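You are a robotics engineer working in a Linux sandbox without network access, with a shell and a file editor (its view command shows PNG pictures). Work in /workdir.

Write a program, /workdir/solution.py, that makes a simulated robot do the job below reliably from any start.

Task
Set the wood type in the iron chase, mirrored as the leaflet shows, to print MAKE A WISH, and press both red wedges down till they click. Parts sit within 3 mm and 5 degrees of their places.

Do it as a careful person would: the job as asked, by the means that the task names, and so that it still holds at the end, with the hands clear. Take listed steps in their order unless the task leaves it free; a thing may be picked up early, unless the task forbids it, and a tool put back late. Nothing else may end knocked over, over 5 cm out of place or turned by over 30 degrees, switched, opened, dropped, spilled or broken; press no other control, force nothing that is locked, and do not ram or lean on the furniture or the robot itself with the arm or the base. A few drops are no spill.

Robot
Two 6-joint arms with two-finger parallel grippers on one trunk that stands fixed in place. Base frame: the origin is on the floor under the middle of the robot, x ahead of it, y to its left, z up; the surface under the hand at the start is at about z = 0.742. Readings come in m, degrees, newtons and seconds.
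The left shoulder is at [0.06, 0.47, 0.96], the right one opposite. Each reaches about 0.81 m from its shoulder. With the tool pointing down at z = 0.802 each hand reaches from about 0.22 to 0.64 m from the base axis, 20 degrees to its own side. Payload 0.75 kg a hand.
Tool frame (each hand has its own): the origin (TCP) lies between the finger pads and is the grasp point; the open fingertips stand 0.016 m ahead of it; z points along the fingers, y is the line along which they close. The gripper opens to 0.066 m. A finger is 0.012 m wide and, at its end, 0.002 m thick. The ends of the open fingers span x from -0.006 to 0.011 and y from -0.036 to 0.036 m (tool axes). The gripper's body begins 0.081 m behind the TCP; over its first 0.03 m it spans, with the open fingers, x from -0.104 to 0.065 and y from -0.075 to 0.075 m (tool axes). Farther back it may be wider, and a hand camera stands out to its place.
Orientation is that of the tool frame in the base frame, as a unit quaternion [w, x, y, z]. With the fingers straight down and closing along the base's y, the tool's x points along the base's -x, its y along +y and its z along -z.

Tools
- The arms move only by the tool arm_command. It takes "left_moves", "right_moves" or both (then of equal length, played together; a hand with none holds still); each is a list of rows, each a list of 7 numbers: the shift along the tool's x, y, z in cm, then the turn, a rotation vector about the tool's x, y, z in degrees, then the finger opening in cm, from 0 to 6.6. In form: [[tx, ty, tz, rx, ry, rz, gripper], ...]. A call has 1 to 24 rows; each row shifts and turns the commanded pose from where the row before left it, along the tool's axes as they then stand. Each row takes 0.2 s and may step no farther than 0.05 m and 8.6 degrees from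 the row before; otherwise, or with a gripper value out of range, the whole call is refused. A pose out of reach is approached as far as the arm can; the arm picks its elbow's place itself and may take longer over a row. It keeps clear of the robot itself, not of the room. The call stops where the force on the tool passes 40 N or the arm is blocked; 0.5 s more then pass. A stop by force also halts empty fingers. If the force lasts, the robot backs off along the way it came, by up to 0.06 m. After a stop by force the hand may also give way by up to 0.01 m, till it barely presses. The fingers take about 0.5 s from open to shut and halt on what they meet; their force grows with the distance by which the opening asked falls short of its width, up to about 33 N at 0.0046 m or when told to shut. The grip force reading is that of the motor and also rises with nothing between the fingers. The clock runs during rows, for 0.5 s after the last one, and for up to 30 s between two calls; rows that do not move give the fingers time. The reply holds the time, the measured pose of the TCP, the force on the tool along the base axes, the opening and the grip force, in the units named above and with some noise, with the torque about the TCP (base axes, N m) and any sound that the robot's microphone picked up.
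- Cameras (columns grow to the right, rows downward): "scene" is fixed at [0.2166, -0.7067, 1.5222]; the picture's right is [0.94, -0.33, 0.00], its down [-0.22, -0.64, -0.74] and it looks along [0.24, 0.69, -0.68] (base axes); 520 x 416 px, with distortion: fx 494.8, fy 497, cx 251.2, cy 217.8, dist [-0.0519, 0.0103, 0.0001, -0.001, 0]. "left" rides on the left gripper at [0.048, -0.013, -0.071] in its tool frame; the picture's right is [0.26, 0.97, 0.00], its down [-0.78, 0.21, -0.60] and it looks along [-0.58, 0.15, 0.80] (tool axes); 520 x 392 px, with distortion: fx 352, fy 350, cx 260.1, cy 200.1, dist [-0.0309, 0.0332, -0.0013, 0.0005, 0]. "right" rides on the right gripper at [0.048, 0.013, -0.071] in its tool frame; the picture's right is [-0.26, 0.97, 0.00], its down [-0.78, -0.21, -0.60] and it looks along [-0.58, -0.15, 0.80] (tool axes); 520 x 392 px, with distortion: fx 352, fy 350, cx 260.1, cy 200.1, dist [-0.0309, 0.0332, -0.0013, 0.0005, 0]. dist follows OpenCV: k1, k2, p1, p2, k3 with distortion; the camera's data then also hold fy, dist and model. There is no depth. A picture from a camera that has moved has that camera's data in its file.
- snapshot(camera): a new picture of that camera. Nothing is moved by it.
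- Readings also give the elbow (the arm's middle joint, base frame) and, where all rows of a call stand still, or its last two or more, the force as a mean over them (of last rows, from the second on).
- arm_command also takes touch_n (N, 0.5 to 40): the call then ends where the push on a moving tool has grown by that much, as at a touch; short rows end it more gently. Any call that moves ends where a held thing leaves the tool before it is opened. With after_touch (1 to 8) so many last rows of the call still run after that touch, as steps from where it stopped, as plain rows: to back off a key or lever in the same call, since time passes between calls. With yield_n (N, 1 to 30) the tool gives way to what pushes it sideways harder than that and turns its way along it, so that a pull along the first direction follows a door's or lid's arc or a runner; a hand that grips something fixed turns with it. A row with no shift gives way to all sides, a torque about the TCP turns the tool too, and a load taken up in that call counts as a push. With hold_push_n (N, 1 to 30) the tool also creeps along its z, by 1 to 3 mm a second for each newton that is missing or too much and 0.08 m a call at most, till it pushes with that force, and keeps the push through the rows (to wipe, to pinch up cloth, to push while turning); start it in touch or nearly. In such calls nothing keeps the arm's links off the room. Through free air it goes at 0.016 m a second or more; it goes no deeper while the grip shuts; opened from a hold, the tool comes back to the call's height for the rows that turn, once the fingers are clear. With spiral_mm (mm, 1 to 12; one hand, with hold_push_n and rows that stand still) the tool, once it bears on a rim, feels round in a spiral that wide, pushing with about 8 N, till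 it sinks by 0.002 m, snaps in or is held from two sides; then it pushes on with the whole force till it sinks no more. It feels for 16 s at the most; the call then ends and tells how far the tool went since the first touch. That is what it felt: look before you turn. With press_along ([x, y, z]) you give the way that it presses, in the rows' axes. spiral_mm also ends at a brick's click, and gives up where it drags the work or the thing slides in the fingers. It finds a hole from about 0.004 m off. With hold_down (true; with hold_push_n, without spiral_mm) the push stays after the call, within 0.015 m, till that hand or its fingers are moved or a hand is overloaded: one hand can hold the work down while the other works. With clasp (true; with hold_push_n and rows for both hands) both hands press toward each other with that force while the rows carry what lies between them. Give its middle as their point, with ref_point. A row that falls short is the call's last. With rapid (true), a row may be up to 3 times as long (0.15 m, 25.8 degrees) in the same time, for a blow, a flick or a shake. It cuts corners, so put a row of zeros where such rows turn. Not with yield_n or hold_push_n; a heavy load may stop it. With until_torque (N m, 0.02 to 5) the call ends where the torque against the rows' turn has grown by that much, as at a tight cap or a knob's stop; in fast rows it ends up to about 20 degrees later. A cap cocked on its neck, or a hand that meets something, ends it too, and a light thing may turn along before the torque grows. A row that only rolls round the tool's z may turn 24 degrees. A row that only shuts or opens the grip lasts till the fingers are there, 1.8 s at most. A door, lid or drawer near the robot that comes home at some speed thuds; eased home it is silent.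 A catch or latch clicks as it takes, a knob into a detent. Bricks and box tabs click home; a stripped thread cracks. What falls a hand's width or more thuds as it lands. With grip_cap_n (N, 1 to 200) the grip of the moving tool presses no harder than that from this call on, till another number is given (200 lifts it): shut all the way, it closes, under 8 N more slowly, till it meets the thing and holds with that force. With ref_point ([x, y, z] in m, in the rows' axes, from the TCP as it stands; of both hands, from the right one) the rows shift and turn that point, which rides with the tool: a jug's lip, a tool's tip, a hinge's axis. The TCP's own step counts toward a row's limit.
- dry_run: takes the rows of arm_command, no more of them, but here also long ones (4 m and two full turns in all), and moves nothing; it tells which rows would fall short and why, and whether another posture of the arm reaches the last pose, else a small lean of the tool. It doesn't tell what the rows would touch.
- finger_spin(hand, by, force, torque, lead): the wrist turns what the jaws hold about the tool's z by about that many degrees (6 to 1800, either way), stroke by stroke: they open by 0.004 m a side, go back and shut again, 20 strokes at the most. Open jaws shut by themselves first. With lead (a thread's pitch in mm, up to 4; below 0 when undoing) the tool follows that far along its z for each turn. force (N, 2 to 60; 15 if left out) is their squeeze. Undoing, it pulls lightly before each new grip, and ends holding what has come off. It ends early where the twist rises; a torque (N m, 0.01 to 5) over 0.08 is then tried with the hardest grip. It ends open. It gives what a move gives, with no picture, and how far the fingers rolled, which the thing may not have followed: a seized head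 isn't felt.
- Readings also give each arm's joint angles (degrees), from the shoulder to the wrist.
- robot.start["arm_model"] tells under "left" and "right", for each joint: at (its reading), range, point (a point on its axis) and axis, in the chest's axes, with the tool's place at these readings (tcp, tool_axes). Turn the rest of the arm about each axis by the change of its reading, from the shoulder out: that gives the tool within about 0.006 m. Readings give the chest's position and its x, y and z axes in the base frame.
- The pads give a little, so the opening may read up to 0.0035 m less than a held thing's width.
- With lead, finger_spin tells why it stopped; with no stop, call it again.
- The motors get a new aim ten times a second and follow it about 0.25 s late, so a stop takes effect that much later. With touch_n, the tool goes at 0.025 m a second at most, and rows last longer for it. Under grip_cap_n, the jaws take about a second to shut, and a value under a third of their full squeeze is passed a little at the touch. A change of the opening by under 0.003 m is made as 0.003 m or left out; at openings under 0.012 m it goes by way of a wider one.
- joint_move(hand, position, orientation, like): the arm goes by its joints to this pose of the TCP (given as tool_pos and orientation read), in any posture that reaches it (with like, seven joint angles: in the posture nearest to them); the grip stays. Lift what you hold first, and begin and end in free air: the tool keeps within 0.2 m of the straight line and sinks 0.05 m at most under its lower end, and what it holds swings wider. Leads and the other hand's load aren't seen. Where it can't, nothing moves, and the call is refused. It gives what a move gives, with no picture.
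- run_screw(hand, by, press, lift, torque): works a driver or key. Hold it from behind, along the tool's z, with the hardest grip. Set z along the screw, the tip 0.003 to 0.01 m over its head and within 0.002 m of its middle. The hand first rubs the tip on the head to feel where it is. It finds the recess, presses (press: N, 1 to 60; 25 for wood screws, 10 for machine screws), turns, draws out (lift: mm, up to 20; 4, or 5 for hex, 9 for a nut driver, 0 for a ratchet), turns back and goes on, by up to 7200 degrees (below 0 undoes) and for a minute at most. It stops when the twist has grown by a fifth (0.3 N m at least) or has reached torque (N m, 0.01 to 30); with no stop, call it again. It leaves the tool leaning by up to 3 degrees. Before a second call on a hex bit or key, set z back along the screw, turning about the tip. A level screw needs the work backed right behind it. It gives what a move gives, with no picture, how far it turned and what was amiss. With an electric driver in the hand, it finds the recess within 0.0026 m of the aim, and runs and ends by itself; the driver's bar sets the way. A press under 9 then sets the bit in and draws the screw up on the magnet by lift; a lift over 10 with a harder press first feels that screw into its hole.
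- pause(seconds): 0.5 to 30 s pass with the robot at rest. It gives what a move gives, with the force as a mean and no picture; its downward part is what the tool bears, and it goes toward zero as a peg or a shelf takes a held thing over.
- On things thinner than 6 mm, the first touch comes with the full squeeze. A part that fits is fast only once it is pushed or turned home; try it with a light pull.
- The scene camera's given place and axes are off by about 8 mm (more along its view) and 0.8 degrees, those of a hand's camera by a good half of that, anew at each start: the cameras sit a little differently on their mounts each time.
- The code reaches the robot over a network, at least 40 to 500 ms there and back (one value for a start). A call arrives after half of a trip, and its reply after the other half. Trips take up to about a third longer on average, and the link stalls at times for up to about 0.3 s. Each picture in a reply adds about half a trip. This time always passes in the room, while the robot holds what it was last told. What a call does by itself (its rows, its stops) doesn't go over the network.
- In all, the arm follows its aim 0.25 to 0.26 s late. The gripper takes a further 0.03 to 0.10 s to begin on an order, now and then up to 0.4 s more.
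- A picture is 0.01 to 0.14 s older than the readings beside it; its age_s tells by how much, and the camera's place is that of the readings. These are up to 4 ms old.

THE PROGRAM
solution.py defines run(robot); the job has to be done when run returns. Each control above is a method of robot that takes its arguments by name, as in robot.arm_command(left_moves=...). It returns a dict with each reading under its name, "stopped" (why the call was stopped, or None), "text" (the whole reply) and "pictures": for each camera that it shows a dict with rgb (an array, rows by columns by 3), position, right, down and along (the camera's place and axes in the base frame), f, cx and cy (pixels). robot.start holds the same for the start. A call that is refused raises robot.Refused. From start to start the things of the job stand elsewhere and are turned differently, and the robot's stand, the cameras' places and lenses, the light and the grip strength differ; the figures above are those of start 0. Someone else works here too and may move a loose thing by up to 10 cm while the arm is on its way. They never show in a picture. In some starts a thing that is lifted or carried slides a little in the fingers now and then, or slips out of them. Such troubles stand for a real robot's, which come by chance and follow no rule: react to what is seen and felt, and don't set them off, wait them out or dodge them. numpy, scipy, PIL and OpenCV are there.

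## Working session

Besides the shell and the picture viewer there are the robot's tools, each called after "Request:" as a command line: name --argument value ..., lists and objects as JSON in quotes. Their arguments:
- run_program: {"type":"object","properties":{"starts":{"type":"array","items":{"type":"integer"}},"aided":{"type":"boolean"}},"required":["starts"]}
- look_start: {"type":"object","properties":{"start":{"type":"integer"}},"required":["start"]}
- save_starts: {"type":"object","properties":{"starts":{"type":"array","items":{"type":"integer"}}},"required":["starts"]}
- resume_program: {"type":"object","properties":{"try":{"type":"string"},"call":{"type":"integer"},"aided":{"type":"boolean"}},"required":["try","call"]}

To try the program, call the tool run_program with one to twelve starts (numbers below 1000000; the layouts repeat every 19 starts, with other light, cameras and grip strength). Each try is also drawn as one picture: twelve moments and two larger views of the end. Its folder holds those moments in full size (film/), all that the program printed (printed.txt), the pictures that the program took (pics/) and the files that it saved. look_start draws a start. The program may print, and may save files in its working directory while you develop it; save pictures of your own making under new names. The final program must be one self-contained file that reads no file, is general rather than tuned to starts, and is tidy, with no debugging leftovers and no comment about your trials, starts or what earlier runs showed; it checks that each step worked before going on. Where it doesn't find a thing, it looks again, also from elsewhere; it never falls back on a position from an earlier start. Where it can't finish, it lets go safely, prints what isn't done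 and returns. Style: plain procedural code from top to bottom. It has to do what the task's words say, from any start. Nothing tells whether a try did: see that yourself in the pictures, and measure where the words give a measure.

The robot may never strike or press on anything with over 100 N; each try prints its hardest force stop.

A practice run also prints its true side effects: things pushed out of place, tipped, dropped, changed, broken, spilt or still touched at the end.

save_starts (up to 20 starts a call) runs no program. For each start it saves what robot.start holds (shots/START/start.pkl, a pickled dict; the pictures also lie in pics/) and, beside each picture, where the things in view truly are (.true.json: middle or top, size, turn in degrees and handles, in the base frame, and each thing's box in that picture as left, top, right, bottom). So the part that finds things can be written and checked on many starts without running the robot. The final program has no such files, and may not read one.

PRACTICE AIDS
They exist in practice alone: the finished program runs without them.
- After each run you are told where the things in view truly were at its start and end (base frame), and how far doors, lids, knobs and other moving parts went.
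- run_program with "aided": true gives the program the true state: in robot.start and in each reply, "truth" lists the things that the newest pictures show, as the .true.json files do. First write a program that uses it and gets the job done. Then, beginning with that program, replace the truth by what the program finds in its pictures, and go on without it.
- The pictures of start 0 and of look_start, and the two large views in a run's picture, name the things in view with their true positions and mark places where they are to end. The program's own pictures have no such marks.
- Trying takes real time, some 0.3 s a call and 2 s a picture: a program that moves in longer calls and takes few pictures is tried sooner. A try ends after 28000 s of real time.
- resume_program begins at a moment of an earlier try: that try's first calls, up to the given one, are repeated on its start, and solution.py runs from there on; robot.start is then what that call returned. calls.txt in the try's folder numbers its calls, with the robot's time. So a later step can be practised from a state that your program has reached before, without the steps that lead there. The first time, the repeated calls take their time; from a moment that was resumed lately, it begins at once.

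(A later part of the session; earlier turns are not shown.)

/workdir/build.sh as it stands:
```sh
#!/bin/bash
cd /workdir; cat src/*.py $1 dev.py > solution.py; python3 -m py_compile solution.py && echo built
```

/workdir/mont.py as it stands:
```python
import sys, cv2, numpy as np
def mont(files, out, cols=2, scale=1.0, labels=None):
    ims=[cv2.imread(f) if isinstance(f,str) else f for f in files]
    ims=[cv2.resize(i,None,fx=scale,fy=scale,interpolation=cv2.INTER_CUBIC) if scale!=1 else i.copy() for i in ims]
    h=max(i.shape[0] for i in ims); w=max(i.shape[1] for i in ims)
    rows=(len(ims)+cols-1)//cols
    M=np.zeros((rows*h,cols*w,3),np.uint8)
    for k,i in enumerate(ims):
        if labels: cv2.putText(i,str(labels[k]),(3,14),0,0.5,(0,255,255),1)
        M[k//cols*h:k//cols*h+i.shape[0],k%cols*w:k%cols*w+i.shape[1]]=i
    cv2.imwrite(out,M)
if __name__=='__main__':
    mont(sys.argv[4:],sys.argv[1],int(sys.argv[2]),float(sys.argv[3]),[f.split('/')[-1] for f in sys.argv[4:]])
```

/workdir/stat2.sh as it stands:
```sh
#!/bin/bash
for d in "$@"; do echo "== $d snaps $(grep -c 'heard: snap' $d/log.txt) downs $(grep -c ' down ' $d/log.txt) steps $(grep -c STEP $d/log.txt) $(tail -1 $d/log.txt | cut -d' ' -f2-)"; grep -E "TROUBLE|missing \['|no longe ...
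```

Request:
run_program --starts '[112,113,114,115,116,117,118,119,120,121,122,123]'

```text
start 112: the program ran to its end; ended at 878 s after 490 calls; force stops 0; side effects: none; picture: runs/018_start112/film.png
truly, at the start (base frame, m): letter m block middle [0.519, -0.046, 0.764], turned -85.0 degrees; letter a block middle [0.454, 0.109, 0.764], turned 91.0 degrees; letter k block middle [0.436, -0.06, 0.764], turned -89.0 degrees; letter e block middle [0.461, -0.21, 0.754], turned -22.0 degrees; blank spacer block middle [0.454, 0.047, 0.763], turned -93.0 degrees; letter a block middle [0.519, -0.108, 0.764], turned -85.0 degrees; star block middle [0.401, 0.041, 0.764], turned -169.0 degrees; letter w block middle [0.306, 0.035, 0.754], turned -133.0 degrees; letter i block middle [0.335, -0.1, 0.754], turned -150.0 degrees; letter s block middle [0.519, 0.078, 0.764], turned -91.0 degrees; letter h block middle [0.375, 0.119, 0.764], turned 34.0 degrees; exclamation mark block middle [0.519, 0.016, 0.764], turned 92.0 degrees; red wedge middle [0.444, -0.017, 0.76], turned 0.0 degrees; red wedge middle [0.435, -0.147, 0.76], turned 166.0 degrees; iron chase middle [0.474, 0.285, 0.75], turned -90.0 degrees; type tray middle [0.454, -0.015, 0.75], turned -90.0 degrees
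truly, at the end (base frame, m): letter m block middle [0.502, 0.219, 0.758], turned -90.0 degrees; letter a block middle [0.502, 0.249, 0.758], turned -90.0 degrees; letter k block middle [0.502, 0.275, 0.758], turned -90.0 degrees; letter e block middle [0.502, 0.299, 0.758], turned -90.0 degrees; blank spacer block middle [0.502, 0.317, 0.757], turned -90.0 degrees; letter a block middle [0.502, 0.337, 0.758], turned -90.0 degrees; star block middle [0.445, 0.22, 0.758], turned -90.0 degrees; letter w block middle [0.445, 0.257, 0.758], turned -90.0 degrees; letter i block middle [0.445, 0.281, 0.758], turned -90.0 degrees; letter s block middle [0.445, 0.299, 0.758], turned -90.0 degrees; letter h block middle [0.445, 0.324, 0.758], turned 90.0 degrees; exclamation mark block middle [0.445, 0.343, 0.758], turned -90.0 degrees; red wedge middle [0.502, 0.359, 0.761], turned 90.0 degrees; red wedge middle [0.445, 0.359, 0.761], turned -90.0 degrees; folded blue t-shirt middle [0.419, 0.57, 0.773], turned -89.0 degrees; iron chase middle [0.474, 0.285, 0.75], turned -90.0 degrees

start 113: the program ran to its end; ended at 990 s after 569 calls; force stops 0; side effects: none; picture: runs/018_start113/film.png
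truly, at the start (base frame, m): letter m block middle [0.519, -0.196, 0.764], turned -85.0 degrees; letter a block middle [0.454, -0.041, 0.764], turned 91.0 degrees; letter k block middle [0.376, -0.17, 0.764], turned -86.0 degrees; letter e block middle [0.467, -0.241, 0.764], turned 136.0 degrees; blank spacer block middle [0.391, -0.078, 0.763], turned -84.0 degrees; letter a block middle [0.519, -0.258, 0.764], turned -85.0 degrees; star block middle [0.315, -0.091, 0.754], turned 36.0 degrees; letter w block middle [0.302, -0.159, 0.754], turned -42.0 degrees; letter i block middle [0.324, -0.244, 0.754], turned 173.0 degrees; letter s block middle [0.519, -0.072, 0.764], turned -91.0 degrees; letter h block middle [0.352, 0.043, 0.754], turned 159.0 degrees; exclamation mark block middle [0.519, -0.134, 0.764], turned 92.0 degrees; red wedge middle [0.295, -0.312, 0.75], turned 116.0 degrees; red wedge middle [0.376, -0.238, 0.76], turned 163.0 degrees; type tray middle [0.454, -0.165, 0.75], turned -90.0 degrees; purple album page middle [0.524, -0.505, 0.756], turned -90.0 degrees
truly, at the end (base frame, m): letter m block middle [0.504, 0.068, 0.758], turned -90.0 degrees; letter a block middle [0.504, 0.098, 0.758], turned -90.0 degrees; letter k block middle [0.504, 0.125, 0.758], turned -90.0 degrees; letter e block middle [0.504, 0.149, 0.758], turned -90.0 degrees; blank spacer block middle [0.504, 0.166, 0.757], turned -90.0 degrees; letter a block middle [0.504, 0.186, 0.758], turned -90.0 degrees; star block middle [0.447, 0.07, 0.758], turned -90.0 degrees; letter w block middle [0.447, 0.106, 0.758], turned -90.0 degrees; letter i block middle [0.447, 0.131, 0.758], turned 90.0 degrees; letter s block middle [0.447, 0.149, 0.758], turned -90.0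 degrees; letter h block middle [0.447, 0.173, 0.758], turned 90.0 degrees; exclamation mark block middle [0.447, 0.193, 0.758], turned -90.0 degrees; red wedge middle [0.447, 0.209, 0.761], turned 90.0 degrees; red wedge middle [0.504, 0.209, 0.761], turned 90.0 degrees; folded blue t-shirt middle [0.419, 0.42, 0.773], turned -89.0 degrees; purple album page middle [0.524, -0.505, 0.756], turned -90.0 degrees

start 114: the program ran to its end; ended at 1169 s after 596 calls; force stops 0; side effects: none; picture: runs/018_start114/film.png
truly, at the start (base frame, m): letter m block middle [0.508, -0.158, 0.764], turned -17.0 degrees; letter a block middle [0.454, 0.009, 0.764], turned 91.0 degrees; letter k block middle [0.379, -0.254, 0.764], turned -69.0 degrees; letter e block middle [0.403, -0.122, 0.764], turned -15.0 degrees; blank spacer block middle [0.46, -0.306, 0.753], turned 98.0 degrees; letter a block middle [0.519, -0.208, 0.764], turned -85.0 degrees; star block middle [0.321, -0.051, 0.754], turned 21.0 degrees; letter w block middle [0.454, -0.115, 0.764], turned -95.0 degrees; letter i block middle [0.297, -0.271, 0.754], turned -146.0 degrees; letter s block middle [0.519, -0.022, 0.764], turned -91.0 degrees; letter h block middle [0.389, 0.009, 0.764], turned -90.0 degrees; exclamation mark block middle [0.519, -0.084, 0.764], turned 92.0 degrees; red wedge middle [0.324, -0.105, 0.75], turned 74.0 degrees; red wedge middle [0.503, -0.315, 0.75], turned -90.0 degrees; iron chase middle [0.474, 0.185, 0.75], turned -90.0 degrees; type tray middle [0.454, -0.115, 0.75], turned -90.0 degrees
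truly, at the end (base frame, m): letter m block middle [0.503, 0.119, 0.758], turned -90.0 degrees; letter a block middle [0.503, 0.149, 0.758], turned -90.0 degrees; letter k block middle [0.503, 0.176, 0.758], turned -90.0 degrees; letter e block middle [0.502, 0.2, 0.758], turned -90.0 degrees; blank spacer block middle [0.502, 0.217, 0.757], turned -90.0 degrees; letter a block middle [0.502, 0.238, 0.758], turned -90.0 degrees; star block middle [0.446, 0.121, 0.758], turned -90.0 degrees; letter w block middle [0.446, 0.157, 0.758], turned -90.0 degrees; letter i block middle [0.445, 0.182, 0.758], turned 90.0 degrees; letter s block middle [0.445, 0.2, 0.758], turned 90.0 degrees; letter h block middle [0.445, 0.224, 0.758], turned -90.0 degrees; exclamation mark block middle [0.446, 0.244, 0.758], turned -91.0 degrees; red wedge middle [0.502, 0.26, 0.761], turned -90.0 degrees; red wedge middle [0.445, 0.26, 0.761], turned 90.0 degrees; folded blue t-shirt middle [0.419, 0.47, 0.773], turned -89.0 degrees; folded blue t-shirt middle [0.429, 0.475, 0.752], turned -91.0 degrees

start 115: the program ran to its end; ended at 1291 s after 647 calls; force stops 0; side effects: none; picture: runs/018_start115/film.png
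truly, at the start (base frame, m): letter m block middle [0.506, -0.132, 0.764], turned 14.0 degrees; letter a block middle [0.454, 0.009, 0.764], turned 91.0 degrees; letter k block middle [0.319, -0.082, 0.754], turned 174.0 degrees; letter e block middle [0.44, -0.048, 0.764], turned -173.0 degrees; blank spacer block middle [0.388, -0.245, 0.763], turned -94.0 degrees; letter a block middle [0.519, -0.208, 0.764], turned -85.0 degrees; star block middle [0.381, -0.125, 0.764], turned -114.0 degrees; letter w block middle [0.473, -0.305, 0.754], turned -147.0 degrees; letter i block middle [0.37, -0.056, 0.764], turned -14.0 degrees; letter s block middle [0.519, -0.022, 0.764], turned -91.0 degrees; letter h block middle [0.371, 0.104, 0.754], turned 126.0 degrees; exclamation mark block middle [0.519, -0.084, 0.764], turned 92.0 degrees; red wedge middle [0.308, -0.159, 0.75], turned -16.0 degrees; red wedge middle [0.302, -0.238, 0.75], turned 0.0 degrees; iron chase middle [0.474, 0.185, 0.75], turned -90.0 degrees; type tray middle [0.454, -0.115, 0.75], turned -90.0 degrees
truly, at the end (base frame, m): letter m block middle [0.503, 0.119, 0.758], turned -90.0 degrees; letter a block middle [0.503, 0.149, 0.758], turned -90.0 degrees; letter k block middle [0.503, 0.175, 0.758], turned -90.0 degrees; letter e block middle [0.503, 0.199, 0.758], turned -90.0 degrees; blank spacer block middle [0.503, 0.217, 0.757], turned -90.0 degrees; letter a block middle [0.503, 0.237, 0.758], turned -90.0 degrees; star block middle [0.445, 0.12, 0.758], turned -90.0 degrees; letter w block middle [0.446, 0.157, 0.758], turned -90.0 degrees; letter i block middle [0.446, 0.181, 0.758], turned -90.0 degrees; letter s block middle [0.446, 0.199, 0.758], turned -90.0 degrees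; letter h block middle [0.446, 0.224, 0.758], turned -90.0 degrees; exclamation mark block middle [0.445, 0.243, 0.758], turned -90.0 degrees; red wedge middle [0.503, 0.259, 0.761], turned 90.0 degrees; folded blue t-shirt middle [0.419, 0.47, 0.773], turned -89.0 degrees; folded blue t-shirt middle [0.429, 0.474, 0.752], turned -91.0 degrees; purple album page middle [0.524, -0.455, 0.756], turned -90.0 degrees

start 116: the program ran to its end; ended at 963 s after 561 calls; force stops 0; side effects: none; picture: runs/018_start116/film.png
truly, at the start (base frame, m): letter m block middle [0.519, -0.046, 0.764], turned -85.0 degrees; letter a block middle [0.454, 0.109, 0.764], turned 91.0 degrees; letter k block middle [0.458, -0.138, 0.764], turned 125.0 degrees; letter e block middle [0.469, -0.014, 0.764], turned -23.0 degrees; blank spacer block middle [0.454, 0.047, 0.763], turned -93.0 degrees; letter a block middle [0.519, -0.108, 0.764], turned -85.0 degrees; star block middle [0.315, -0.073, 0.754], turned -53.0 degrees; letter w block middle [0.32, -0.158, 0.754], turned 25.0 degrees; letter i block middle [0.39, -0.062, 0.764], turned -51.0 degrees; letter s block middle [0.519, 0.078, 0.764], turned -91.0 degrees; letter h block middle [0.389, 0.109, 0.764], turned -90.0 degrees; exclamation mark block middle [0.519, 0.016, 0.764], turned 92.0 degrees; red wedge middle [0.414, -0.204, 0.75], turned 64.0 degrees; red wedge middle [0.328, 0.003, 0.75], turned 162.0 degrees; type tray middle [0.454, -0.015, 0.75], turned -90.0 degrees; purple album page middle [0.524, -0.355, 0.756], turned -90.0 degrees
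truly, at the end (base frame, m): letter m block middle [0.503, 0.219, 0.758], turned -90.0 degrees; letter a block middle [0.502, 0.249, 0.758], turned -90.0 degrees; letter k block middle [0.503, 0.275, 0.758], turned -90.0 degrees; letter e block middle [0.503, 0.299, 0.758], turned -90.0 degrees; blank spacer block middle [0.503, 0.317, 0.757], turned -90.0 degrees; letter a block middle [0.502, 0.337, 0.758], turned -89.0 degrees; star block middle [0.445, 0.22, 0.758], turned -90.0 degrees; letter w block middle [0.446, 0.257, 0.758], turned -90.0 degrees; letter i block middle [0.446, 0.281, 0.758], turned -90.0 degrees; letter s block middle [0.445, 0.299, 0.758], turned -90.0 degrees; letter h block middle [0.446, 0.324, 0.758], turned 90.0 degrees; exclamation mark block middle [0.446, 0.343, 0.758], turned -90.0 degrees; red wedge middle [0.445, 0.359, 0.761], turned -90.0 degrees; red wedge middle [0.502, 0.359, 0.761], turned 90.0 degrees; iron chase middle [0.474, 0.285, 0.75], turned -90.0 degrees; purple album page middle [0.524, -0.355, 0.756], turned -90.0 degrees
Trying again, as the right hand does not get to its place
Trying again, as the left hand does not get to its place

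start 117: the program ran to its end; ended at 1085 s after 565 calls; force stops 0; side effects: none; picture: runs/018_start117/film.png
truly, at the start (base frame, m): letter m block middle [0.519, -0.196, 0.764], turned -85.0 degrees; letter a block middle [0.454, -0.041, 0.764], turned 91.0 degrees; letter k block middle [0.372, -0.356, 0.754], turned 49.0 degrees; letter e block middle [0.447, -0.357, 0.754], turned 48.0 degrees; blank spacer block middle [0.478, -0.089, 0.763], turned 10.0 degrees; letter a block middle [0.519, -0.258, 0.764], turned -85.0 degrees; star block middle [0.319, -0.156, 0.754], turned 128.0 degrees; letter w block middle [0.416, -0.091, 0.764], turned -66.0 degrees; letter i block middle [0.401, -0.238, 0.764], turned -144.0 degrees; letter s block middle [0.519, -0.072, 0.764], turned -91.0 degrees; letter h block middle [0.315, -0.029, 0.754], turned 140.0 degrees; exclamation mark block middle [0.519, -0.134, 0.764], turned 92.0 degrees; red wedge middle [0.323, -0.265, 0.75], turned -173.0 degrees; red wedge middle [0.405, -0.293, 0.76], turned 163.0 degrees; iron chase middle [0.474, 0.135, 0.75], turned -90.0 degrees; type tray middle [0.454, -0.165, 0.75], turned -90.0 degrees
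truly, at the end (base frame, m): letter m block middle [0.503, 0.069, 0.758], turned -90.0 degrees; letter a block middle [0.503, 0.099, 0.758], turned -90.0 degrees; letter k block middle [0.503, 0.125, 0.758], turned -90.0 degrees; letter e block middle [0.503, 0.149, 0.758], turned -90.0 degrees; blank spacer block middle [0.502, 0.167, 0.757], turned 90.0 degrees; letter a block middle [0.503, 0.187, 0.758], turned -90.0 degrees; star block middle [0.446, 0.07, 0.758], turned -90.0 degrees; letter w block middle [0.446, 0.107, 0.758], turned -90.0 degrees; letter i block middle [0.446, 0.131, 0.758], turned 90.0 degrees; letter s block middle [0.446, 0.149, 0.758], turned -90.0 degrees; letter h block middle [0.446, 0.174, 0.758], turned 90.0 degrees; exclamation mark block middle [0.446, 0.193, 0.758], turned -90.0 degrees; red wedge middle [0.446, 0.209, 0.761], turned -91.0 degrees; red wedge middle [0.503, 0.209, 0.761], turned 90.0 degrees; folded blue t-shirt middle [0.419, 0.42, 0.773], turned -89.0 degrees; folded blue t-shirt middle [0.429, 0.424, 0.752], turned -91.0 degrees

start 118: the program ran to its end; ended at 1975 s after 1141 calls; force stops 0; side effects: none; picture: runs/018_start118/film.png
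truly, at the start (base frame, m): letter m block middle [0.551, -0.029, 0.764], turned -174.0 degrees; letter a block middle [0.504, 0.109, 0.764], turned 91.0 degrees; letter k block middle [0.346, -0.08, 0.754], turned -67.0 degrees; letter e block middle [0.421, 0.061, 0.764], turned 171.0 degrees; blank spacer block middle [0.478, -0.161, 0.763], turned -78.0 degrees; letter a block middle [0.569, -0.108, 0.764], turned -85.0 degrees; star block middle [0.35, 0.013, 0.754], turned -134.0 degrees; letter w block middle [0.354, -0.154, 0.754], turned -83.0 degrees; letter i block middle [0.456, -0.093, 0.764], turned 18.0 degrees; letter s block middle [0.569, 0.078, 0.764], turned -91.0 degrees; letter h block middle [0.439, 0.109, 0.764], turned -90.0 degrees; exclamation mark block middle [0.569, 0.016, 0.764], turned 92.0 degrees; red wedge middle [0.469, -0.024, 0.76], turned -177.0 degrees; red wedge middle [0.533, -0.197, 0.75], turned 89.0 degrees; iron chase middle [0.524, 0.285, 0.75], turned -90.0 degrees; type tray middle [0.504, -0.015, 0.75], turned -90.0 degrees
truly, at the end (base frame, m): letter m block middle [0.554, 0.219, 0.758], turned -90.0 degrees; letter a block middle [0.553, 0.249, 0.758], turned -90.0 degrees; letter k block middle [0.554, 0.275, 0.758], turned -90.0 degrees; letter e block middle [0.554, 0.299, 0.758], turned -90.0 degrees; blank spacer block middle [0.554, 0.317, 0.757], turned -90.0 degrees; letter a block middle [0.553, 0.337, 0.758], turned -90.0 degrees; star block middle [0.497, 0.22, 0.758], turned -90.0 degrees; letter w block middle [0.496, 0.257, 0.758], turned -90.0 degrees; letter i block middle [0.497, 0.281, 0.758], turned 90.0 degrees; letter s block middle [0.497, 0.299, 0.758], turned -90.0 degrees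; letter h block middle [0.496, 0.324, 0.758], turned -90.0 degrees; exclamation mark block middle [0.497, 0.344, 0.758], turned -90.0 degrees; red wedge middle [0.553, 0.359, 0.761], turned 90.0 degrees; red wedge middle [0.496, 0.359, 0.761], turned -90.0 degrees; folded blue t-shirt middle [0.469, 0.57, 0.773], turned -89.0 degrees; folded blue t-shirt middle [0.479, 0.574, 0.752], turned -91.0 degrees
Trying again, as the left hand does not get to its place
Trying again, as the left hand does not get to its place
Trying again, as the left hand does not get to its place
Trying again, as the left hand does not get to its place
Trying again, as the left hand does not get to its place
Trying again, as the left hand does not get to its place
Trying again, as the chase is not where it was
Trying again, as the chase is not where it was
Trying again, as the left hand does not get to its place
Trying again, as the chase is not where it was
Trying again, as the chase is not where it was
Trying again, as the left hand does not get to its place
Trying again, as the left hand does not get to its place
Trying again, as the left hand does not get to its place

start 119: the program ran to its end; ended at 1269 s after 586 calls; force stops 0; side effects: none; picture: runs/018_start119/film.png
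truly, at the start (base frame, m): letter m block middle [0.569, -0.146, 0.764], turned -85.0 degrees; letter a block middle [0.504, 0.009, 0.764], turned 91.0 degrees; letter k block middle [0.488, -0.105, 0.764], turned -127.0 degrees; letter e block middle [0.36, -0.246, 0.754], turned -83.0 degrees; blank spacer block middle [0.359, -0.084, 0.753], turned -20.0 degrees; letter a block middle [0.569, -0.208, 0.764], turned -85.0 degrees; star block middle [0.498, -0.312, 0.754], turned -14.0 degrees; letter w block middle [0.374, -0.146, 0.754], turned 131.0 degrees; letter i block middle [0.43, -0.053, 0.764], turned 72.0 degrees; letter s block middle [0.569, -0.022, 0.764], turned -91.0 degrees; letter h block middle [0.374, 0.015, 0.754], turned 28.0 degrees; exclamation mark block middle [0.569, -0.084, 0.764], turned 92.0 degrees; red wedge middle [0.451, -0.161, 0.76], turned 85.0 degrees; red wedge middle [0.515, -0.19, 0.76], turned -58.0 degrees; type tray middle [0.504, -0.115, 0.75], turned -90.0 degrees; iron chase middle [0.524, 0.185, 0.75], turned -90.0 degrees
truly, at the end (base frame, m): letter m block middle [0.553, 0.119, 0.758], turned -90.0 degrees; letter a block middle [0.552, 0.237, 0.758], turned -90.0 degrees; letter k block middle [0.553, 0.176, 0.758], turned -90.0 degrees; letter e block middle [0.553, 0.2, 0.758], turned -90.0 degrees; blank spacer block middle [0.553, 0.217, 0.757], turned -90.0 degrees; letter a block middle [0.553, 0.149, 0.758], turned -90.0 degrees; star block middle [0.495, 0.121, 0.758], turned -90.0 degrees; letter w block middle [0.496, 0.157, 0.758], turned -90.0 degrees; letter i block middle [0.496, 0.182, 0.758], turned 90.0 degrees; letter s block middle [0.496, 0.2, 0.758], turned -90.0 degrees; letter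 h block middle [0.496, 0.224, 0.758], turned -90.0 degrees; exclamation mark block middle [0.496, 0.244, 0.758], turned -90.0 degrees; red wedge middle [0.552, 0.26, 0.761], turned -90.0 degrees; red wedge middle [0.495, 0.26, 0.761], turned 90.0 degrees; folded blue t-shirt middle [0.469, 0.471, 0.773], turned -89.0 degrees; folded blue t-shirt middle [0.479, 0.475, 0.752], turned -91.0 degrees

start 120: the program ran to its end; ended at 992 s after 554 calls; force stops 0; side effects: none; picture: runs/018_start120/film.png
truly, at the start (base frame, m): letter m block middle [0.469, -0.096, 0.764], turned -85.0 degrees; letter a block middle [0.404, 0.059, 0.764], turned 91.0 degrees; letter k block middle [0.369, -0.259, 0.754], turned -68.0 degrees; letter e block middle [0.392, -0.064, 0.764], turned -15.0 degrees; blank spacer block middle [0.336, -0.159, 0.763], turned 168.0 degrees; letter a block middle [0.469, -0.158, 0.764], turned -85.0 degrees; star block middle [0.273, -0.086, 0.754], turned -153.0 degrees; letter w block middle [0.25, -0.166, 0.754], turned -155.0 degrees; letter i block middle [0.435, -0.259, 0.754], turned -26.0 degrees; letter s block middle [0.469, 0.028, 0.764], turned -91.0 degrees; letter h block middle [0.331, 0.05, 0.764], turned 169.0 degrees; exclamation mark block middle [0.469, -0.034, 0.764], turned 92.0 degrees; red wedge middle [0.327, -0.048, 0.76], turned 36.0 degrees; red wedge middle [0.316, -0.254, 0.75], turned -175.0 degrees; iron chase middle [0.424, 0.235, 0.75], turned -90.0 degrees; type tray middle [0.404, -0.065, 0.75], turned -90.0 degrees
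truly, at the end (base frame, m): letter m block middle [0.452, 0.169, 0.758], turned -90.0 degrees; letter a block middle [0.453, 0.199, 0.758], turned -90.0 degrees; letter k block middle [0.453, 0.225, 0.758], turned -90.0 degrees; letter e block middle [0.452, 0.249, 0.758], turned -90.0 degrees; blank spacer block middle [0.452, 0.267, 0.757], turned -90.0 degrees; letter a block middle [0.452, 0.287, 0.758], turned -90.0 degrees; star block middle [0.395, 0.17, 0.758], turned -90.0 degrees; letter w block middle [0.396, 0.207, 0.758], turned -90.0 degrees; letter i block middle [0.396, 0.231, 0.758], turned -90.0 degrees; letter s block middle [0.396, 0.249, 0.758], turned -90.0 degrees; letter h block middle [0.396, 0.274, 0.758], turned -90.0 degrees; exclamation mark block middle [0.395, 0.294, 0.758], turned -90.0 degrees; red wedge middle [0.453, 0.309, 0.761], turned 90.0 degrees; folded blue t-shirt middle [0.369, 0.52, 0.773], turned -89.0 degrees; purple album page middle [0.474, -0.405, 0.756], turned -90.0 degrees; iron chase middle [0.424, 0.235, 0.75], turned -90.0 degrees

start 121: the program ran to its end; ended at 967 s after 581 calls; force stops 0; side effects: none; picture: runs/018_start121/film.png
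truly, at the start (base frame, m): letter m block middle [0.519, -0.146, 0.764], turned -85.0 degrees; letter a block middle [0.454, 0.009, 0.764], turned 91.0 degrees; letter k block middle [0.434, -0.218, 0.764], turned 144.0 degrees; letter e block middle [0.322, -0.056, 0.754], turned 68.0 degrees; blank spacer block middle [0.362, -0.166, 0.763], turned 1.0 degrees; letter a block middle [0.519, -0.208, 0.764], turned -85.0 degrees; star block middle [0.322, -0.139, 0.754], turned -180.0 degrees; letter w block middle [0.446, -0.083, 0.764], turned 9.0 degrees; letter i block middle [0.468, -0.313, 0.754], turned -48.0 degrees; letter h block middle [0.375, 0.095, 0.754], turned 107.0 degrees; exclamation mark block middle [0.519, -0.084, 0.764], turned 92.0 degrees; red wedge middle [0.397, -0.161, 0.76], turned 176.0 degrees; red wedge middle [0.317, -0.228, 0.75], turned -156.0 degrees; iron chase middle [0.474, 0.185, 0.75], turned -90.0 degrees; type tray middle [0.454, -0.115, 0.75], turned -90.0 degrees; purple album page middle [0.524, -0.455, 0.756], turned -90.0 degrees
truly, at the end (base frame, m): letter m block middle [0.503, 0.119, 0.758], turned -90.0 degrees; letter a block middle [0.503, 0.149, 0.758], turned -90.0 degrees; letter k block middle [0.503, 0.176, 0.758], turned -90.0 degrees; letter e block middle [0.503, 0.2, 0.758], turned -90.0 degrees; blank spacer block middle [0.503, 0.217, 0.757], turned -90.0 degrees; letter a block middle [0.503, 0.237, 0.758], turned -90.0 degrees; star block middle [0.446, 0.121, 0.758], turned -90.0 degrees; letter w block middle [0.446, 0.157, 0.758], turned -90.0 degrees; letter i block middle [0.446, 0.182, 0.758], turned 90.0 degrees; letter s block middle [0.446, 0.2, 0.758], turned -90.0 degrees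; letter h block middle [0.446, 0.224, 0.758], turned -90.0 degrees; exclamation mark block middle [0.446, 0.244, 0.758], turned -90.0 degrees; red wedge middle [0.502, 0.26, 0.761], turned -90.0 degrees; red wedge middle [0.445, 0.26, 0.761], turned -90.0 degrees; folded blue t-shirt middle [0.419, 0.47, 0.773], turned -89.0 degrees; folded blue t-shirt middle [0.429, 0.475, 0.752], turned -91.0 degrees

start 122: the program ran to its end; ended at 885 s after 522 calls; force stops 0; side effects: none; picture: runs/018_start122/film.png
truly, at the start (base frame, m): letter m block middle [0.519, -0.046, 0.764], turned -85.0 degrees; letter a block middle [0.454, 0.109, 0.764], turned 91.0 degrees; letter k block middle [0.318, -0.04, 0.754], turned 55.0 degrees; letter e block middle [0.389, 0.047, 0.764], turned 93.0 degrees; blank spacer block middle [0.397, -0.084, 0.763], turned -15.0 degrees; letter a block middle [0.519, -0.108, 0.764], turned -85.0 degrees; star block middle [0.471, -0.212, 0.754], turned -160.0 degrees; letter w block middle [0.316, 0.027, 0.754], turned -143.0 degrees; letter i block middle [0.447, 0.051, 0.764], turned 107.0 degrees; letter s block middle [0.519, 0.078, 0.764], turned -91.0 degrees; letter h block middle [0.376, 0.107, 0.764], turned 123.0 degrees; exclamation mark block middle [0.519, 0.016, 0.764], turned 92.0 degrees; red wedge middle [0.439, -0.088, 0.76], turned -136.0 degrees; red wedge middle [0.394, -0.148, 0.76], turned 160.0 degrees; type tray middle [0.454, -0.015, 0.75], turned -90.0 degrees; iron chase middle [0.474, 0.285, 0.75], turned -90.0 degrees
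truly, at the end (base frame, m): letter m block middle [0.503, 0.219, 0.758], turned -90.0 degrees; letter a block middle [0.503, 0.249, 0.758], turned -90.0 degrees; letter k block middle [0.503, 0.275, 0.758], turned -90.0 degrees; letter e block middle [0.502, 0.299, 0.758], turned -90.0 degrees; blank spacer block middle [0.503, 0.317, 0.757], turned -90.0 degrees; letter a block middle [0.502, 0.337, 0.758], turned -90.0 degrees; star block middle [0.445, 0.22, 0.758], turned -90.0 degrees; letter w block middle [0.445, 0.257, 0.758], turned -90.0 degrees; letter i block middle [0.445, 0.281, 0.758], turned 90.0 degrees; letter s block middle [0.446, 0.299, 0.758], turned -90.0 degrees; letter h block middle [0.445, 0.324, 0.758], turned -90.0 degrees; exclamation mark block middle [0.445, 0.344, 0.758], turned -90.0 degrees; red wedge middle [0.503, 0.359, 0.761], turned 90.0 degrees; red wedge middle [0.446, 0.359, 0.761], turned -90.0 degrees; folded blue t-shirt middle [0.419, 0.57, 0.773], turned -89.0 degrees; iron chase middle [0.474, 0.285, 0.75], turned -90.0 degrees

start 123: the program ran to its end; ended at 1016 s after 522 calls; force stops 0; side effects: none; picture: runs/018_start123/film.png
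truly, at the start (base frame, m): letter m block middle [0.519, -0.096, 0.764], turned -85.0 degrees; letter a block middle [0.454, 0.059, 0.764], turned 91.0 degrees; letter k block middle [0.293, -0.147, 0.754], turned -169.0 degrees; letter e block middle [0.375, -0.041, 0.764], turned 71.0 degrees; blank spacer block middle [0.297, -0.037, 0.753], turned 56.0 degrees; letter a block middle [0.519, -0.158, 0.764], turned -85.0 degrees; star block middle [0.389, -0.127, 0.764], turned -86.0 degrees; letter w block middle [0.463, -0.051, 0.764], turned -82.0 degrees; letter i block middle [0.454, -0.127, 0.764], turned -95.0 degrees; letter s block middle [0.519, 0.028, 0.764], turned -91.0 degrees; letter h block middle [0.337, 0.112, 0.754], turned 128.0 degrees; exclamation mark block middle [0.519, -0.034, 0.764], turned 92.0 degrees; red wedge middle [0.463, -0.168, 0.76], turned 151.0 degrees; red wedge middle [0.401, -0.25, 0.75], turned -111.0 degrees; type tray middle [0.454, -0.065, 0.75], turned -90.0 degrees; iron chase middle [0.474, 0.235, 0.75], turned -90.0 degrees
truly, at the end (base frame, m): letter m block middle [0.503, 0.169, 0.758], turned -90.0 degrees; letter a block middle [0.503, 0.199, 0.758], turned -90.0 degrees; letter k block middle [0.503, 0.225, 0.758], turned -90.0 degrees; letter e block middle [0.503, 0.249, 0.758], turned -90.0 degrees; blank spacer block middle [0.503, 0.267, 0.757], turned 90.0 degrees; letter a block middle [0.503, 0.287, 0.758], turned -89.0 degrees; star block middle [0.446, 0.17, 0.758], turned -90.0 degrees; letter w block middle [0.446, 0.207, 0.758], turned -90.0 degrees; letter i block middle [0.446, 0.231, 0.758], turned -90.0 degrees; letter s block middle [0.446, 0.249, 0.758], turned -90.0 degrees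; letter h block middle [0.446, 0.274, 0.758], turned 90.0 degrees; exclamation mark block middle [0.446, 0.293, 0.758], turned -90.0 degrees; red wedge middle [0.503, 0.309, 0.761], turned -89.0 degrees; red wedge middle [0.446, 0.309, 0.761], turned -90.0 degrees; folded blue t-shirt middle [0.419, 0.52, 0.773], turned -89.0 degrees; purple album page middle [0.524, -0.405, 0.756], turned -90.0 degrees
```

```bash
cd /workdir; cat > ends.py <<'E'
import sys,glob,os,cv2
from mont import mont
ims=[];L=[]
for d in sys.argv[2:]:
    fs=sorted(glob.glob(d+'/pics/*.png'),key=lambda f:int(os.path.basename(f).split('_')[0]))
    for f in fs[-int(sys.argv[1]):]: ims.append(cv2.imread(f));L.append(d.split('start')[1])
mont(ims,'v/a.png',3,labels=L)
E
python3 ends.py 3 runs/018_start115 runs/018_start120; for d in runs/018_start*; do echo $d $(grep -c -i "snap\b" $d/calls.txt) $(wc -l < $d/printed.txt); done; tail -5 runs/018_start115/calls.txt | cut -c1-200; ls runs/018_start115/pics | tail -5
```

```text
runs/018_start112 0 0
runs/018_start113 0 0
runs/018_start114 0 0
runs/018_start115 0 0
runs/018_start116 0 2
runs/018_start117 0 0
runs/018_start118 0 14
runs/018_start119 0 0
runs/018_start120 0 0
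runs/018_start121 0 0
runs/018_start122 0 0
runs/018_start123 0 0
643 1280.9 s arm_command
644 1281.3 s snapshot
645 1285.1 s arm_command
646 1285.4 s snapshot
647 1290.7 s arm_command
700_left.png
702_left.json
702_left.png
704_left.json
704_left.png
```

View /workdir/v/a.png

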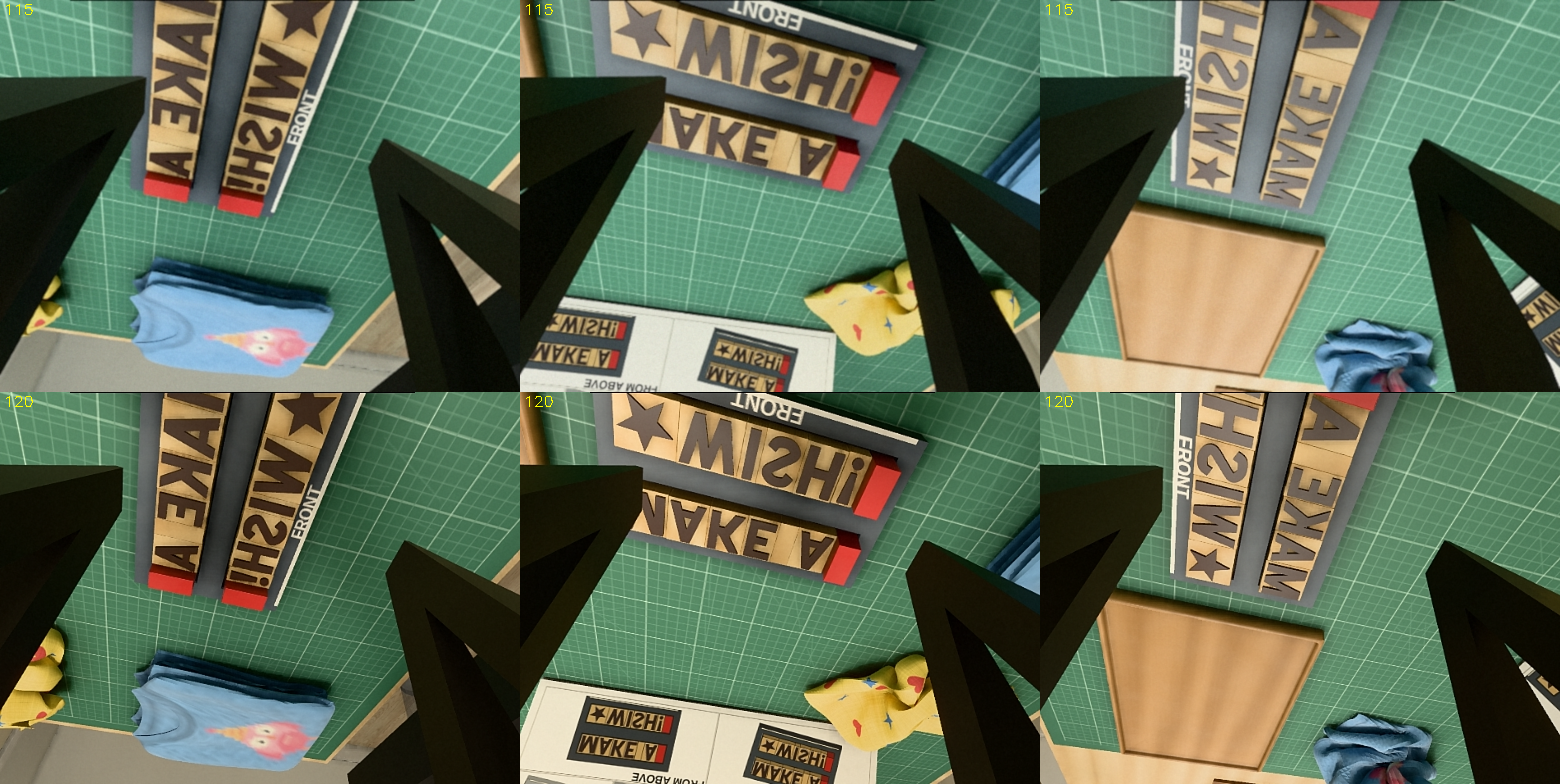

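```bash
cd /workdir; ./build.sh
```

```text
built
```

Request:
run_program --starts '[118,116]' --aided true

```text
start 118: the program ran to its end; ended at 1066 s after 652 calls; force stops 0; side effects: none; picture: runs/019_start118/film.png
truly, at the start (base frame, m): letter m block middle [0.551, -0.029, 0.764], turned -174.0 degrees; letter a block middle [0.504, 0.109, 0.764], turned 91.0 degrees; letter k block middle [0.346, -0.08, 0.754], turned -67.0 degrees; letter e block middle [0.421, 0.061, 0.764], turned 171.0 degrees; blank spacer block middle [0.478, -0.161, 0.763], turned -78.0 degrees; letter a block middle [0.569, -0.108, 0.764], turned -85.0 degrees; star block middle [0.35, 0.013, 0.754], turned -134.0 degrees; letter w block middle [0.354, -0.154, 0.754], turned -83.0 degrees; letter i block middle [0.456, -0.093, 0.764], turned 18.0 degrees; letter s block middle [0.569, 0.078, 0.764], turned -91.0 degrees; letter h block middle [0.439, 0.109, 0.764], turned -90.0 degrees; exclamation mark block middle [0.569, 0.016, 0.764], turned 92.0 degrees; red wedge middle [0.469, -0.024, 0.76], turned -177.0 degrees; red wedge middle [0.533, -0.197, 0.75], turned 89.0 degrees; iron chase middle [0.524, 0.285, 0.75], turned -90.0 degrees; type tray middle [0.504, -0.015, 0.75], turned -90.0 degrees
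truly, at the end (base frame, m): letter m block middle [0.553, 0.219, 0.758], turned -90.0 degrees; letter a block middle [0.553, 0.249, 0.758], turned -90.0 degrees; letter k block middle [0.553, 0.275, 0.758], turned -90.0 degrees; letter e block middle [0.553, 0.299, 0.758], turned -90.0 degrees; blank spacer block middle [0.552, 0.317, 0.757], turned -90.0 degrees; letter a block middle [0.553, 0.337, 0.758], turned -90.0 degrees; star block middle [0.495, 0.22, 0.758], turned -90.0 degrees; letter w block middle [0.496, 0.257, 0.758], turned -90.0 degrees; letter i block middle [0.496, 0.281, 0.758], turned 90.0 degrees; letter s block middle [0.496, 0.299, 0.758], turned -90.0 degrees; letter h block middle [0.496, 0.324, 0.758], turned -90.0 degrees; exclamation mark block middle [0.495, 0.343, 0.758], turned -90.0 degrees; red wedge middle [0.552, 0.359, 0.761], turned 90.0 degrees; red wedge middle [0.495, 0.359, 0.761], turned 89.0 degrees; folded blue t-shirt middle [0.469, 0.57, 0.773], turned -89.0 degrees; folded blue t-shirt middle [0.479, 0.574, 0.752], turned -91.0 degrees
Trying again, as the tray is not to be seen

start 116: the program ran to its end; ended at 937 s after 540 calls; force stops 0; side effects: none; picture: runs/019_start116/film.png
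truly, at the start (base frame, m): letter m block middle [0.519, -0.046, 0.764], turned -85.0 degrees; letter a block middle [0.454, 0.109, 0.764], turned 91.0 degrees; letter k block middle [0.458, -0.138, 0.764], turned 125.0 degrees; letter e block middle [0.469, -0.014, 0.764], turned -23.0 degrees; blank spacer block middle [0.454, 0.047, 0.763], turned -93.0 degrees; letter a block middle [0.519, -0.108, 0.764], turned -85.0 degrees; star block middle [0.315, -0.073, 0.754], turned -53.0 degrees; letter w block middle [0.32, -0.158, 0.754], turned 25.0 degrees; letter i block middle [0.39, -0.062, 0.764], turned -51.0 degrees; letter s block middle [0.519, 0.078, 0.764], turned -91.0 degrees; letter h block middle [0.389, 0.109, 0.764], turned -90.0 degrees; exclamation mark block middle [0.519, 0.016, 0.764], turned 92.0 degrees; red wedge middle [0.414, -0.204, 0.75], turned 64.0 degrees; red wedge middle [0.328, 0.003, 0.75], turned 162.0 degrees; type tray middle [0.454, -0.015, 0.75], turned -90.0 degrees; purple album page middle [0.524, -0.355, 0.756], turned -90.0 degrees
truly, at the end (base frame, m): letter m block middle [0.502, 0.219, 0.758], turned -90.0 degrees; letter a block middle [0.502, 0.249, 0.758], turned -90.0 degrees; letter k block middle [0.503, 0.275, 0.758], turned -90.0 degrees; letter e block middle [0.502, 0.299, 0.758], turned -90.0 degrees; blank spacer block middle [0.502, 0.317, 0.757], turned -90.0 degrees; letter a block middle [0.502, 0.337, 0.758], turned -90.0 degrees; star block middle [0.445, 0.22, 0.758], turned -90.0 degrees; letter w block middle [0.446, 0.257, 0.758], turned -90.0 degrees; letter i block middle [0.446, 0.281, 0.758], turned -90.0 degrees; letter s block middle [0.445, 0.299, 0.758], turned -90.0 degrees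; letter h block middle [0.445, 0.324, 0.758], turned 90.0 degrees; exclamation mark block middle [0.446, 0.343, 0.758], turned -90.0 degrees; red wedge middle [0.445, 0.359, 0.761], turned -89.0 degrees; red wedge middle [0.502, 0.359, 0.761], turned 90.0 degrees; iron chase middle [0.474, 0.285, 0.75], turned -90.0 degrees; purple album page middle [0.524, -0.355, 0.756], turned -90.0 degrees
Trying again, as the left hand does not get to its place
```

```bash
cd /workdir; N=14 W=140 ./stat2.sh runs/019_start*; echo; grep -B12 -A8 "TROUBLE" runs/019_start118/log.txt | cut -c1-150; echo 116; grep -B10 -A22 "TROUBLE" runs/019_start116/log.txt | cut -c1-150; head -12 runs/019_start118/log.txt | cut -c1-300; grep "chase " runs/019_start118/log.txt | awk '{print $1,$3,$4}' | tr '\n' ';'
```

```text
== runs/019_start116 snaps 3 downs 15 steps 24 real 697 cpu 46
[150] TROUBLE the left hand does not get to its place
[530]    >> arm_command None ['heard: pop']
== runs/019_start118 snaps 3 downs 20 steps 23 real 800 cpu 47
[496] TROUBLE the tray is not to be seen
[642]    >> arm_command None ['heard: pop']

[431]     settle [-0.8  0.9  0.5] [-0.2  0.   0.3]
[432]     settle [-0.5  0.9  0.1] [-0.2 -0.1  0.2]
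[433]   down [0.3 0.5 1.7] spare 1.0 3.6 aside -1.3
[436]     chase 0.53 0.2 [ 0.1 -0.1  0.1]
[436]   in slot wedge 0.78 [-0.5  0.1  2.7 -0.   0.1  0.2]
[438]     settle [ 0.5 -0.5  0.1] [-0.2 -0.1  0. ]
[440]   pressed 1 7.6 [ 0.6 -0.4 -1. ]
[441]   pressed 2 8.9 [ 0.5 -0.3 -1.2]
[442]    >> arm_command None ['heard: snap']
[442]   pressed 3 11.8 [ 0.3 -0.1 -2.3]
[496]     chase 0.48 3.87 [ 0.5  0.  -0.2]
[496] tray [0.2, 0.14]
[496] TROUBLE the tray is not to be seen
[548]     chase 0.51 3.1 [ 0.2 -0.1  0. ]
[548] tray [0.54, 0.16]
[548] missing []
[556] taper [0.61, 0.54]
[556] STEP wedge right  9.6 (0.0, 0) [ 519.2 -161.5  750.5] -> [440.1 -99.8 760. ]
[559]     again wedge 0.74 1.0 [0. 0. 0.]
[560]     settle [-0.1  0.1  1. ] [-0.2 -0.  -0. ]
[561]   at grasp [ 0.  -0.3  0.3]
116
[139]   slid [-0.2 -3.7  0.9]
[142]     chase 0.73 0.35 [ 0.1  0.  -0.3]
[142]   in slot K 0.82 [-1.1  0.3  0.5  0.   0.8  0. ]
[142] STEP E left final 1.5 (0.0, 0) [455.  -29.  762.7] -> [0. 0. 0.]
[146]     again spacer 0.0 0.13 [0. 0. 0.]
[146]     again ! 0.0 0.0 [0. 0. 0.]
[146]     again E 0.78 1.0 [-0.1 -0.   0.3]
[147]     settle [ 0.6 -3.8  4.7] [-0.7 -0.3 -0.3]
[148]     settle [-0.9  1.7 -0.2] [ 0.4  0.1 -0.1]
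[149]     settle [-0.2 -1.4  1.9] [-0.3  0.1 -0.3]
[150] TROUBLE the left hand does not get to its place
[164]     again spacer 0.81 3.0 [0.1 0.3 0. ]
[164]     again I 0.69 2.57 [0.2 0.2 0.6]
[164]     again S 0.74 1.46 [ 0.3  0.2 -0.3]
[164]     again ! 0.75 3.23 [ 0.3  0.4 -0.1]
[164]     again H 0.09 0.07 [ 0.5  0.2 -0. ]
[164]     again A 0.69 1.72 [-0.1  0.2  0.2]
[164]     again wedge 0.59 4.46 [0.2 0.3 0.5]
[164]     again E 0.73 4.0 [ 0.3  0.3 -0.1]
[164] missing []
[164] STEP E left final 2.2 (0.0, 0) [455.2 -28.7 762.7] -> [0. 0. 0.]
[168]     again spacer 0.59 0.74 [-0.1 -0.3 -0.2]
[168]     again ! 0.6 0.75 [-0.  -0.1  0. ]
[168]     again E 0.65 1.0 [-0.1 -0.2 -0.1]
[169]     settle [ 0.7 -2.   1.6] [-0.2 -0.4 -0.2]
[170]     settle [-0.5  1.3 -0.4] [0.  0.1 0. ]
[171]   at grasp [-0.8  0.5 -1.3]
[171]     settle [ 0.8 -0.5  1.3] [-0.3 -0.4 -0.3]
[172]   width 32.800000000000004 34.0
[176]   load 0.58 0 [-0.4  0.1 -0.3  0.2 -0.4  0.4]
[176]     chase 0.43 0.28 [ 0.4 -2.8 -0.1]
[177]     settle [ 2.1 -0.3 -1.9] [-0.  -0.3  0.1]
[178]     settle [ 0.3 -0.4 -1.1] [-0.2  0.1 -0.3]
[54] tray [0.58, 0.29]
[54] squares [0.47, 0.3, 0.23, 0.19, 0.08, 0.06, 0.23, 0.08, 0.07]
[54] chase [0.53, 0.41, 0.27, 0.18]
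[54] [('star', 0.75), ('spacer', 0.73), ('K', 0.72), ('W', 0.69), ('wedge', 0.68), ('I', 0.66), ('S', 0.66), ('A', 0.65), ('!', 0.65), ('A', 0.64), ('wedge', 0.64), ('E', 0.63), ('H', 0.63), ('M', 0.61)]
[54] STEP M right  5.0 (0.0, 0) [537.    6.  762.8] -> [339.9 120.8 752.5]
[57]     again ! 0.78 1.0 [-0.3 -0.   0.1]
[57]     again M 0.74 1.0 [-0.2 -0.   0.1]
[58]     settle [-1.4  1.5  0.4] [ 0.1  0.1 -0.1]
[59]     settle [0.3 0.4 0.8] [-0.  -0.3  0.1]
[60]   at grasp [0.9 1.8 0.6]
[60]     settle [-0.9 -1.8 -0.6] [-0.2 -0.  -0. ]
[61]   width 32.9 34.0
[54] [0.53, 0.41,;[82] 0.77 0.52;[86] 0.72 0.44;[92] 0.73 0.61;[102] 0.64 0.09;[108] 0.47 0.61;[118] 0.74 0.07;[127] 0.52 0.71;[138] 0.73 0.09;[144] 0.51 0.79;[169] 0.6 0.25;[175] 0.52 0.3;[207] 0.7 0.08;[214] 0.61 0.14;[225] 0.67 0.15;[231] 0.67 0.25;[241] 0.64 0.18;[248] 0.66 0.31;[277] 0.65 0.18;[283] 0.6 0.26;[296] 0.48 0.18;[305] 0.51 0.25;[315] 0.6 0.11;[320] 0.57 0.12;[329] 0.59 0.19;[354] 0.51 0.35;[360] 0.48 0.8;[368] 0.43 2.45;[425] 0.56 0.2;[430] 0.49 0.18;[436] 0.53 0.2;[496] 0.48 3.87;[548] 0.51 3.1;[608] 0.53 0.33;[612] 0.49 0.33;[618] 0.41 0.81;[624] 0.53 0.34;[628] 0.52 0.34;[634] 0.42 0.84;[651] 0.44 2.46;
```

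```bash
cd /workdir; for r in 116 118; do echo $r; grep -B22 -A10 "heard: pop" runs/019_start$r/log.txt | cut -c1-130; done; grep -l "heard: pop" runs/*/log.txt; cat runs/*/log.txt | grep -o "heard: [a-z, ]*" | sort | uniq -c
```

```text
116
[497]   put [ 0.3 -0.6 -0.1] 10.95557148387105
[506] taper [0.65, 0.35]
[506] STEP wedge left final 0.9 (0.0, 0) [389.6  69.3 767.2] -> [0. 0. 0.]
[509]     again wedge 0.63 1.74 [-0.2  0.5  0.5]
[510]     settle [ 0.2 -0.7 -0.5] [ 0.1  0.  -0.1]
[511]   at grasp [ 0.6  0.1 -0.1]
[511]     settle [-0.6 -0.1  0.1] [0.1 0.1 0.3]
[512]   width 31.8 33.0
[515]   load 0.67 0 [-0.2  0.2  0.9  0.1  0.   0.4]
[515]     chase 0.44 0.6 [ 0.5 -1.1  0.1]
[516]     settle [0.6 0.1 0.1] [ 0.2 -0.1 -0.1]
[517]   down [0.  0.1 0.2] spare 1.0 3.6 aside 0.0
[520]     chase 0.48 0.83 [0. 0. 0.]
[520]   in slot wedge 0.79 [-1.2 -0.4  2.1  0.1 -0.4  0.5]
[522]     settle [ 0.3 -0.6  1.1] [-0.1 -0.2 -0.1]
[524]   pressed 1 7.4 [-0.1 -0.1 -0.4]
[525]   pressed 2 11.4 [-0.2  0.1 -0.5]
[526]   pressed 3 15.3 [ 0.2  0.2 -0.8]
[527]   pressed 4 17.2 [ 0.2  0.2 -1. ]
[528]   pressed 5 20.0 [ 0.4  0.4 -1.2]
[529]    >> arm_command None ['heard: snap']
[529]   pressed 6 23.2 [ 0.4  0.4 -2. ]
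[530]    >> arm_command None ['heard: pop']
[531]    >> arm_command None ['heard: snap']
[539]     chase 0.46 2.81 [-0.1  0.7 -0.1]
[539]   in slot M 0.43 [ 0.2 -0.1  0.5  0.2 -1.1 -0. ]
[539]   in slot A 0.61 [-0.   0.   0.4  0.3  0.4  0.1]
[539]   in slot K 0.57 [-0.2  0.3  0.3  0.1  1.   0.2]
[539]   in slot E 0.52 [ 0.1 -0.   0.3  0.3 -0.5 -0.1]
[539]   in slot spacer 0.38 [ 0.3 -0.3  0.2  0.3  0.8 -0.8]
[539]   in slot A 0.63 [-0.2 -0.1  0.2  0.2  0.1  0.1]
[539]   in slot star 0.63 [ 0.2 -0.3  0.1  0.1 -0.7  0.1]
[539]   in slot W 0.59 [ 0.1  0.4  0.2  0.2 -0.2  0.1]
118
[614]     settle [ 0.4 -0.2 -0.2] [-0.1 -0.3  0.1]
[615]   down [ 0.9  1.  -0.9] spare 1.0 4.5 aside -1.0
[618]     chase 0.41 0.81 [-0.2  0.5 -0.1]
[618]   in slot wedge 0.74 [-2.8 -1.   3.2  0.4 -0.  -0.7]
[621]   width 31.9 33.0
[624]   load 0.47 0 [-0.  -0.8  2.2 -0.   0.   0.3]
[624]     chase 0.53 0.34 [-0.   0.   0.1]
[625]     settle [ 0.   0.1 -0.1] [-0.1  0.2  0.2]
[626]   down [0.2 0.5 7.3] spare 1.0 20.7 aside 0.0
[628]   load 0.53 0 [-0.   0.4 -1.2 -0.1  0.   0.4]
[628]     chase 0.52 0.34 [ 0.2 -0.2  0.1]
[629]     settle [-1.2 -0.1 -0.8] [-0.1  0.3 -0.2]
[630]     settle [ 0.1 -0.4  0.5] [-0.2 -0.1 -0.1]
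[631]   down [-0.8  0.8  1.1] spare 1.0 2.9 aside -0.2
[634]     chase 0.42 0.84 [-0.2  0.5 -0.2]
[634]   in slot wedge 0.68 [-3.  -1.1  4.3  0.5  0.7 -1.1]
[636]     settle [-0.4  0.2  0.6] [-0.1 -0.1  0.4]
[638]   pressed 1 5.0 [-1.1  0.1 -2. ]
[639]   pressed 2 9.1 [-1.1 -0.  -2.1]
[640]   pressed 3 13.6 [-1.1 -0.1 -2.4]
[641]    >> arm_command None ['heard: snap']
[641]   pressed 4 16.8 [-1.   0.6 -3.2]
[642]    >> arm_command None ['heard: pop']
[643]    >> arm_command None ['heard: snap']
[651]     chase 0.44 2.46 [ 0.3  0.7 -0.2]
[651]   in slot M 0.41 [ 0.1 -0.   0.3  0.  -0.4 -0.1]
[651]   in slot A 0.59 [ 0.   0.2  0.1  0.1  0.3 -0. ]
[651]   in slot K 0.58 [ 0.   0.2 -0.1  0.1  0.2 -0. ]
[651]   in slot E 0.51 [ 0.   0.1 -0.1  0.2  0.  -0.1]
[651]   in slot spacer 0.34 [ 0.4 -0.5  0.1  0.3  0.4 -0.7]
[651]   in slot A 0.61 [-0.3  0.1 -0.2  0.2  0.4 -0. ]
[651]   in slot star 0.61 [ 0.4 -0.2 -0.1  0.3 -1.8 -0.1]
[651]   in slot W 0.57 [ 0.2  0.3 -0.2  0.5 -0.4 -0. ]
runs/019_start116/log.txt
runs/019_start118/log.txt
      2 heard: pop
    104 heard: snap
```

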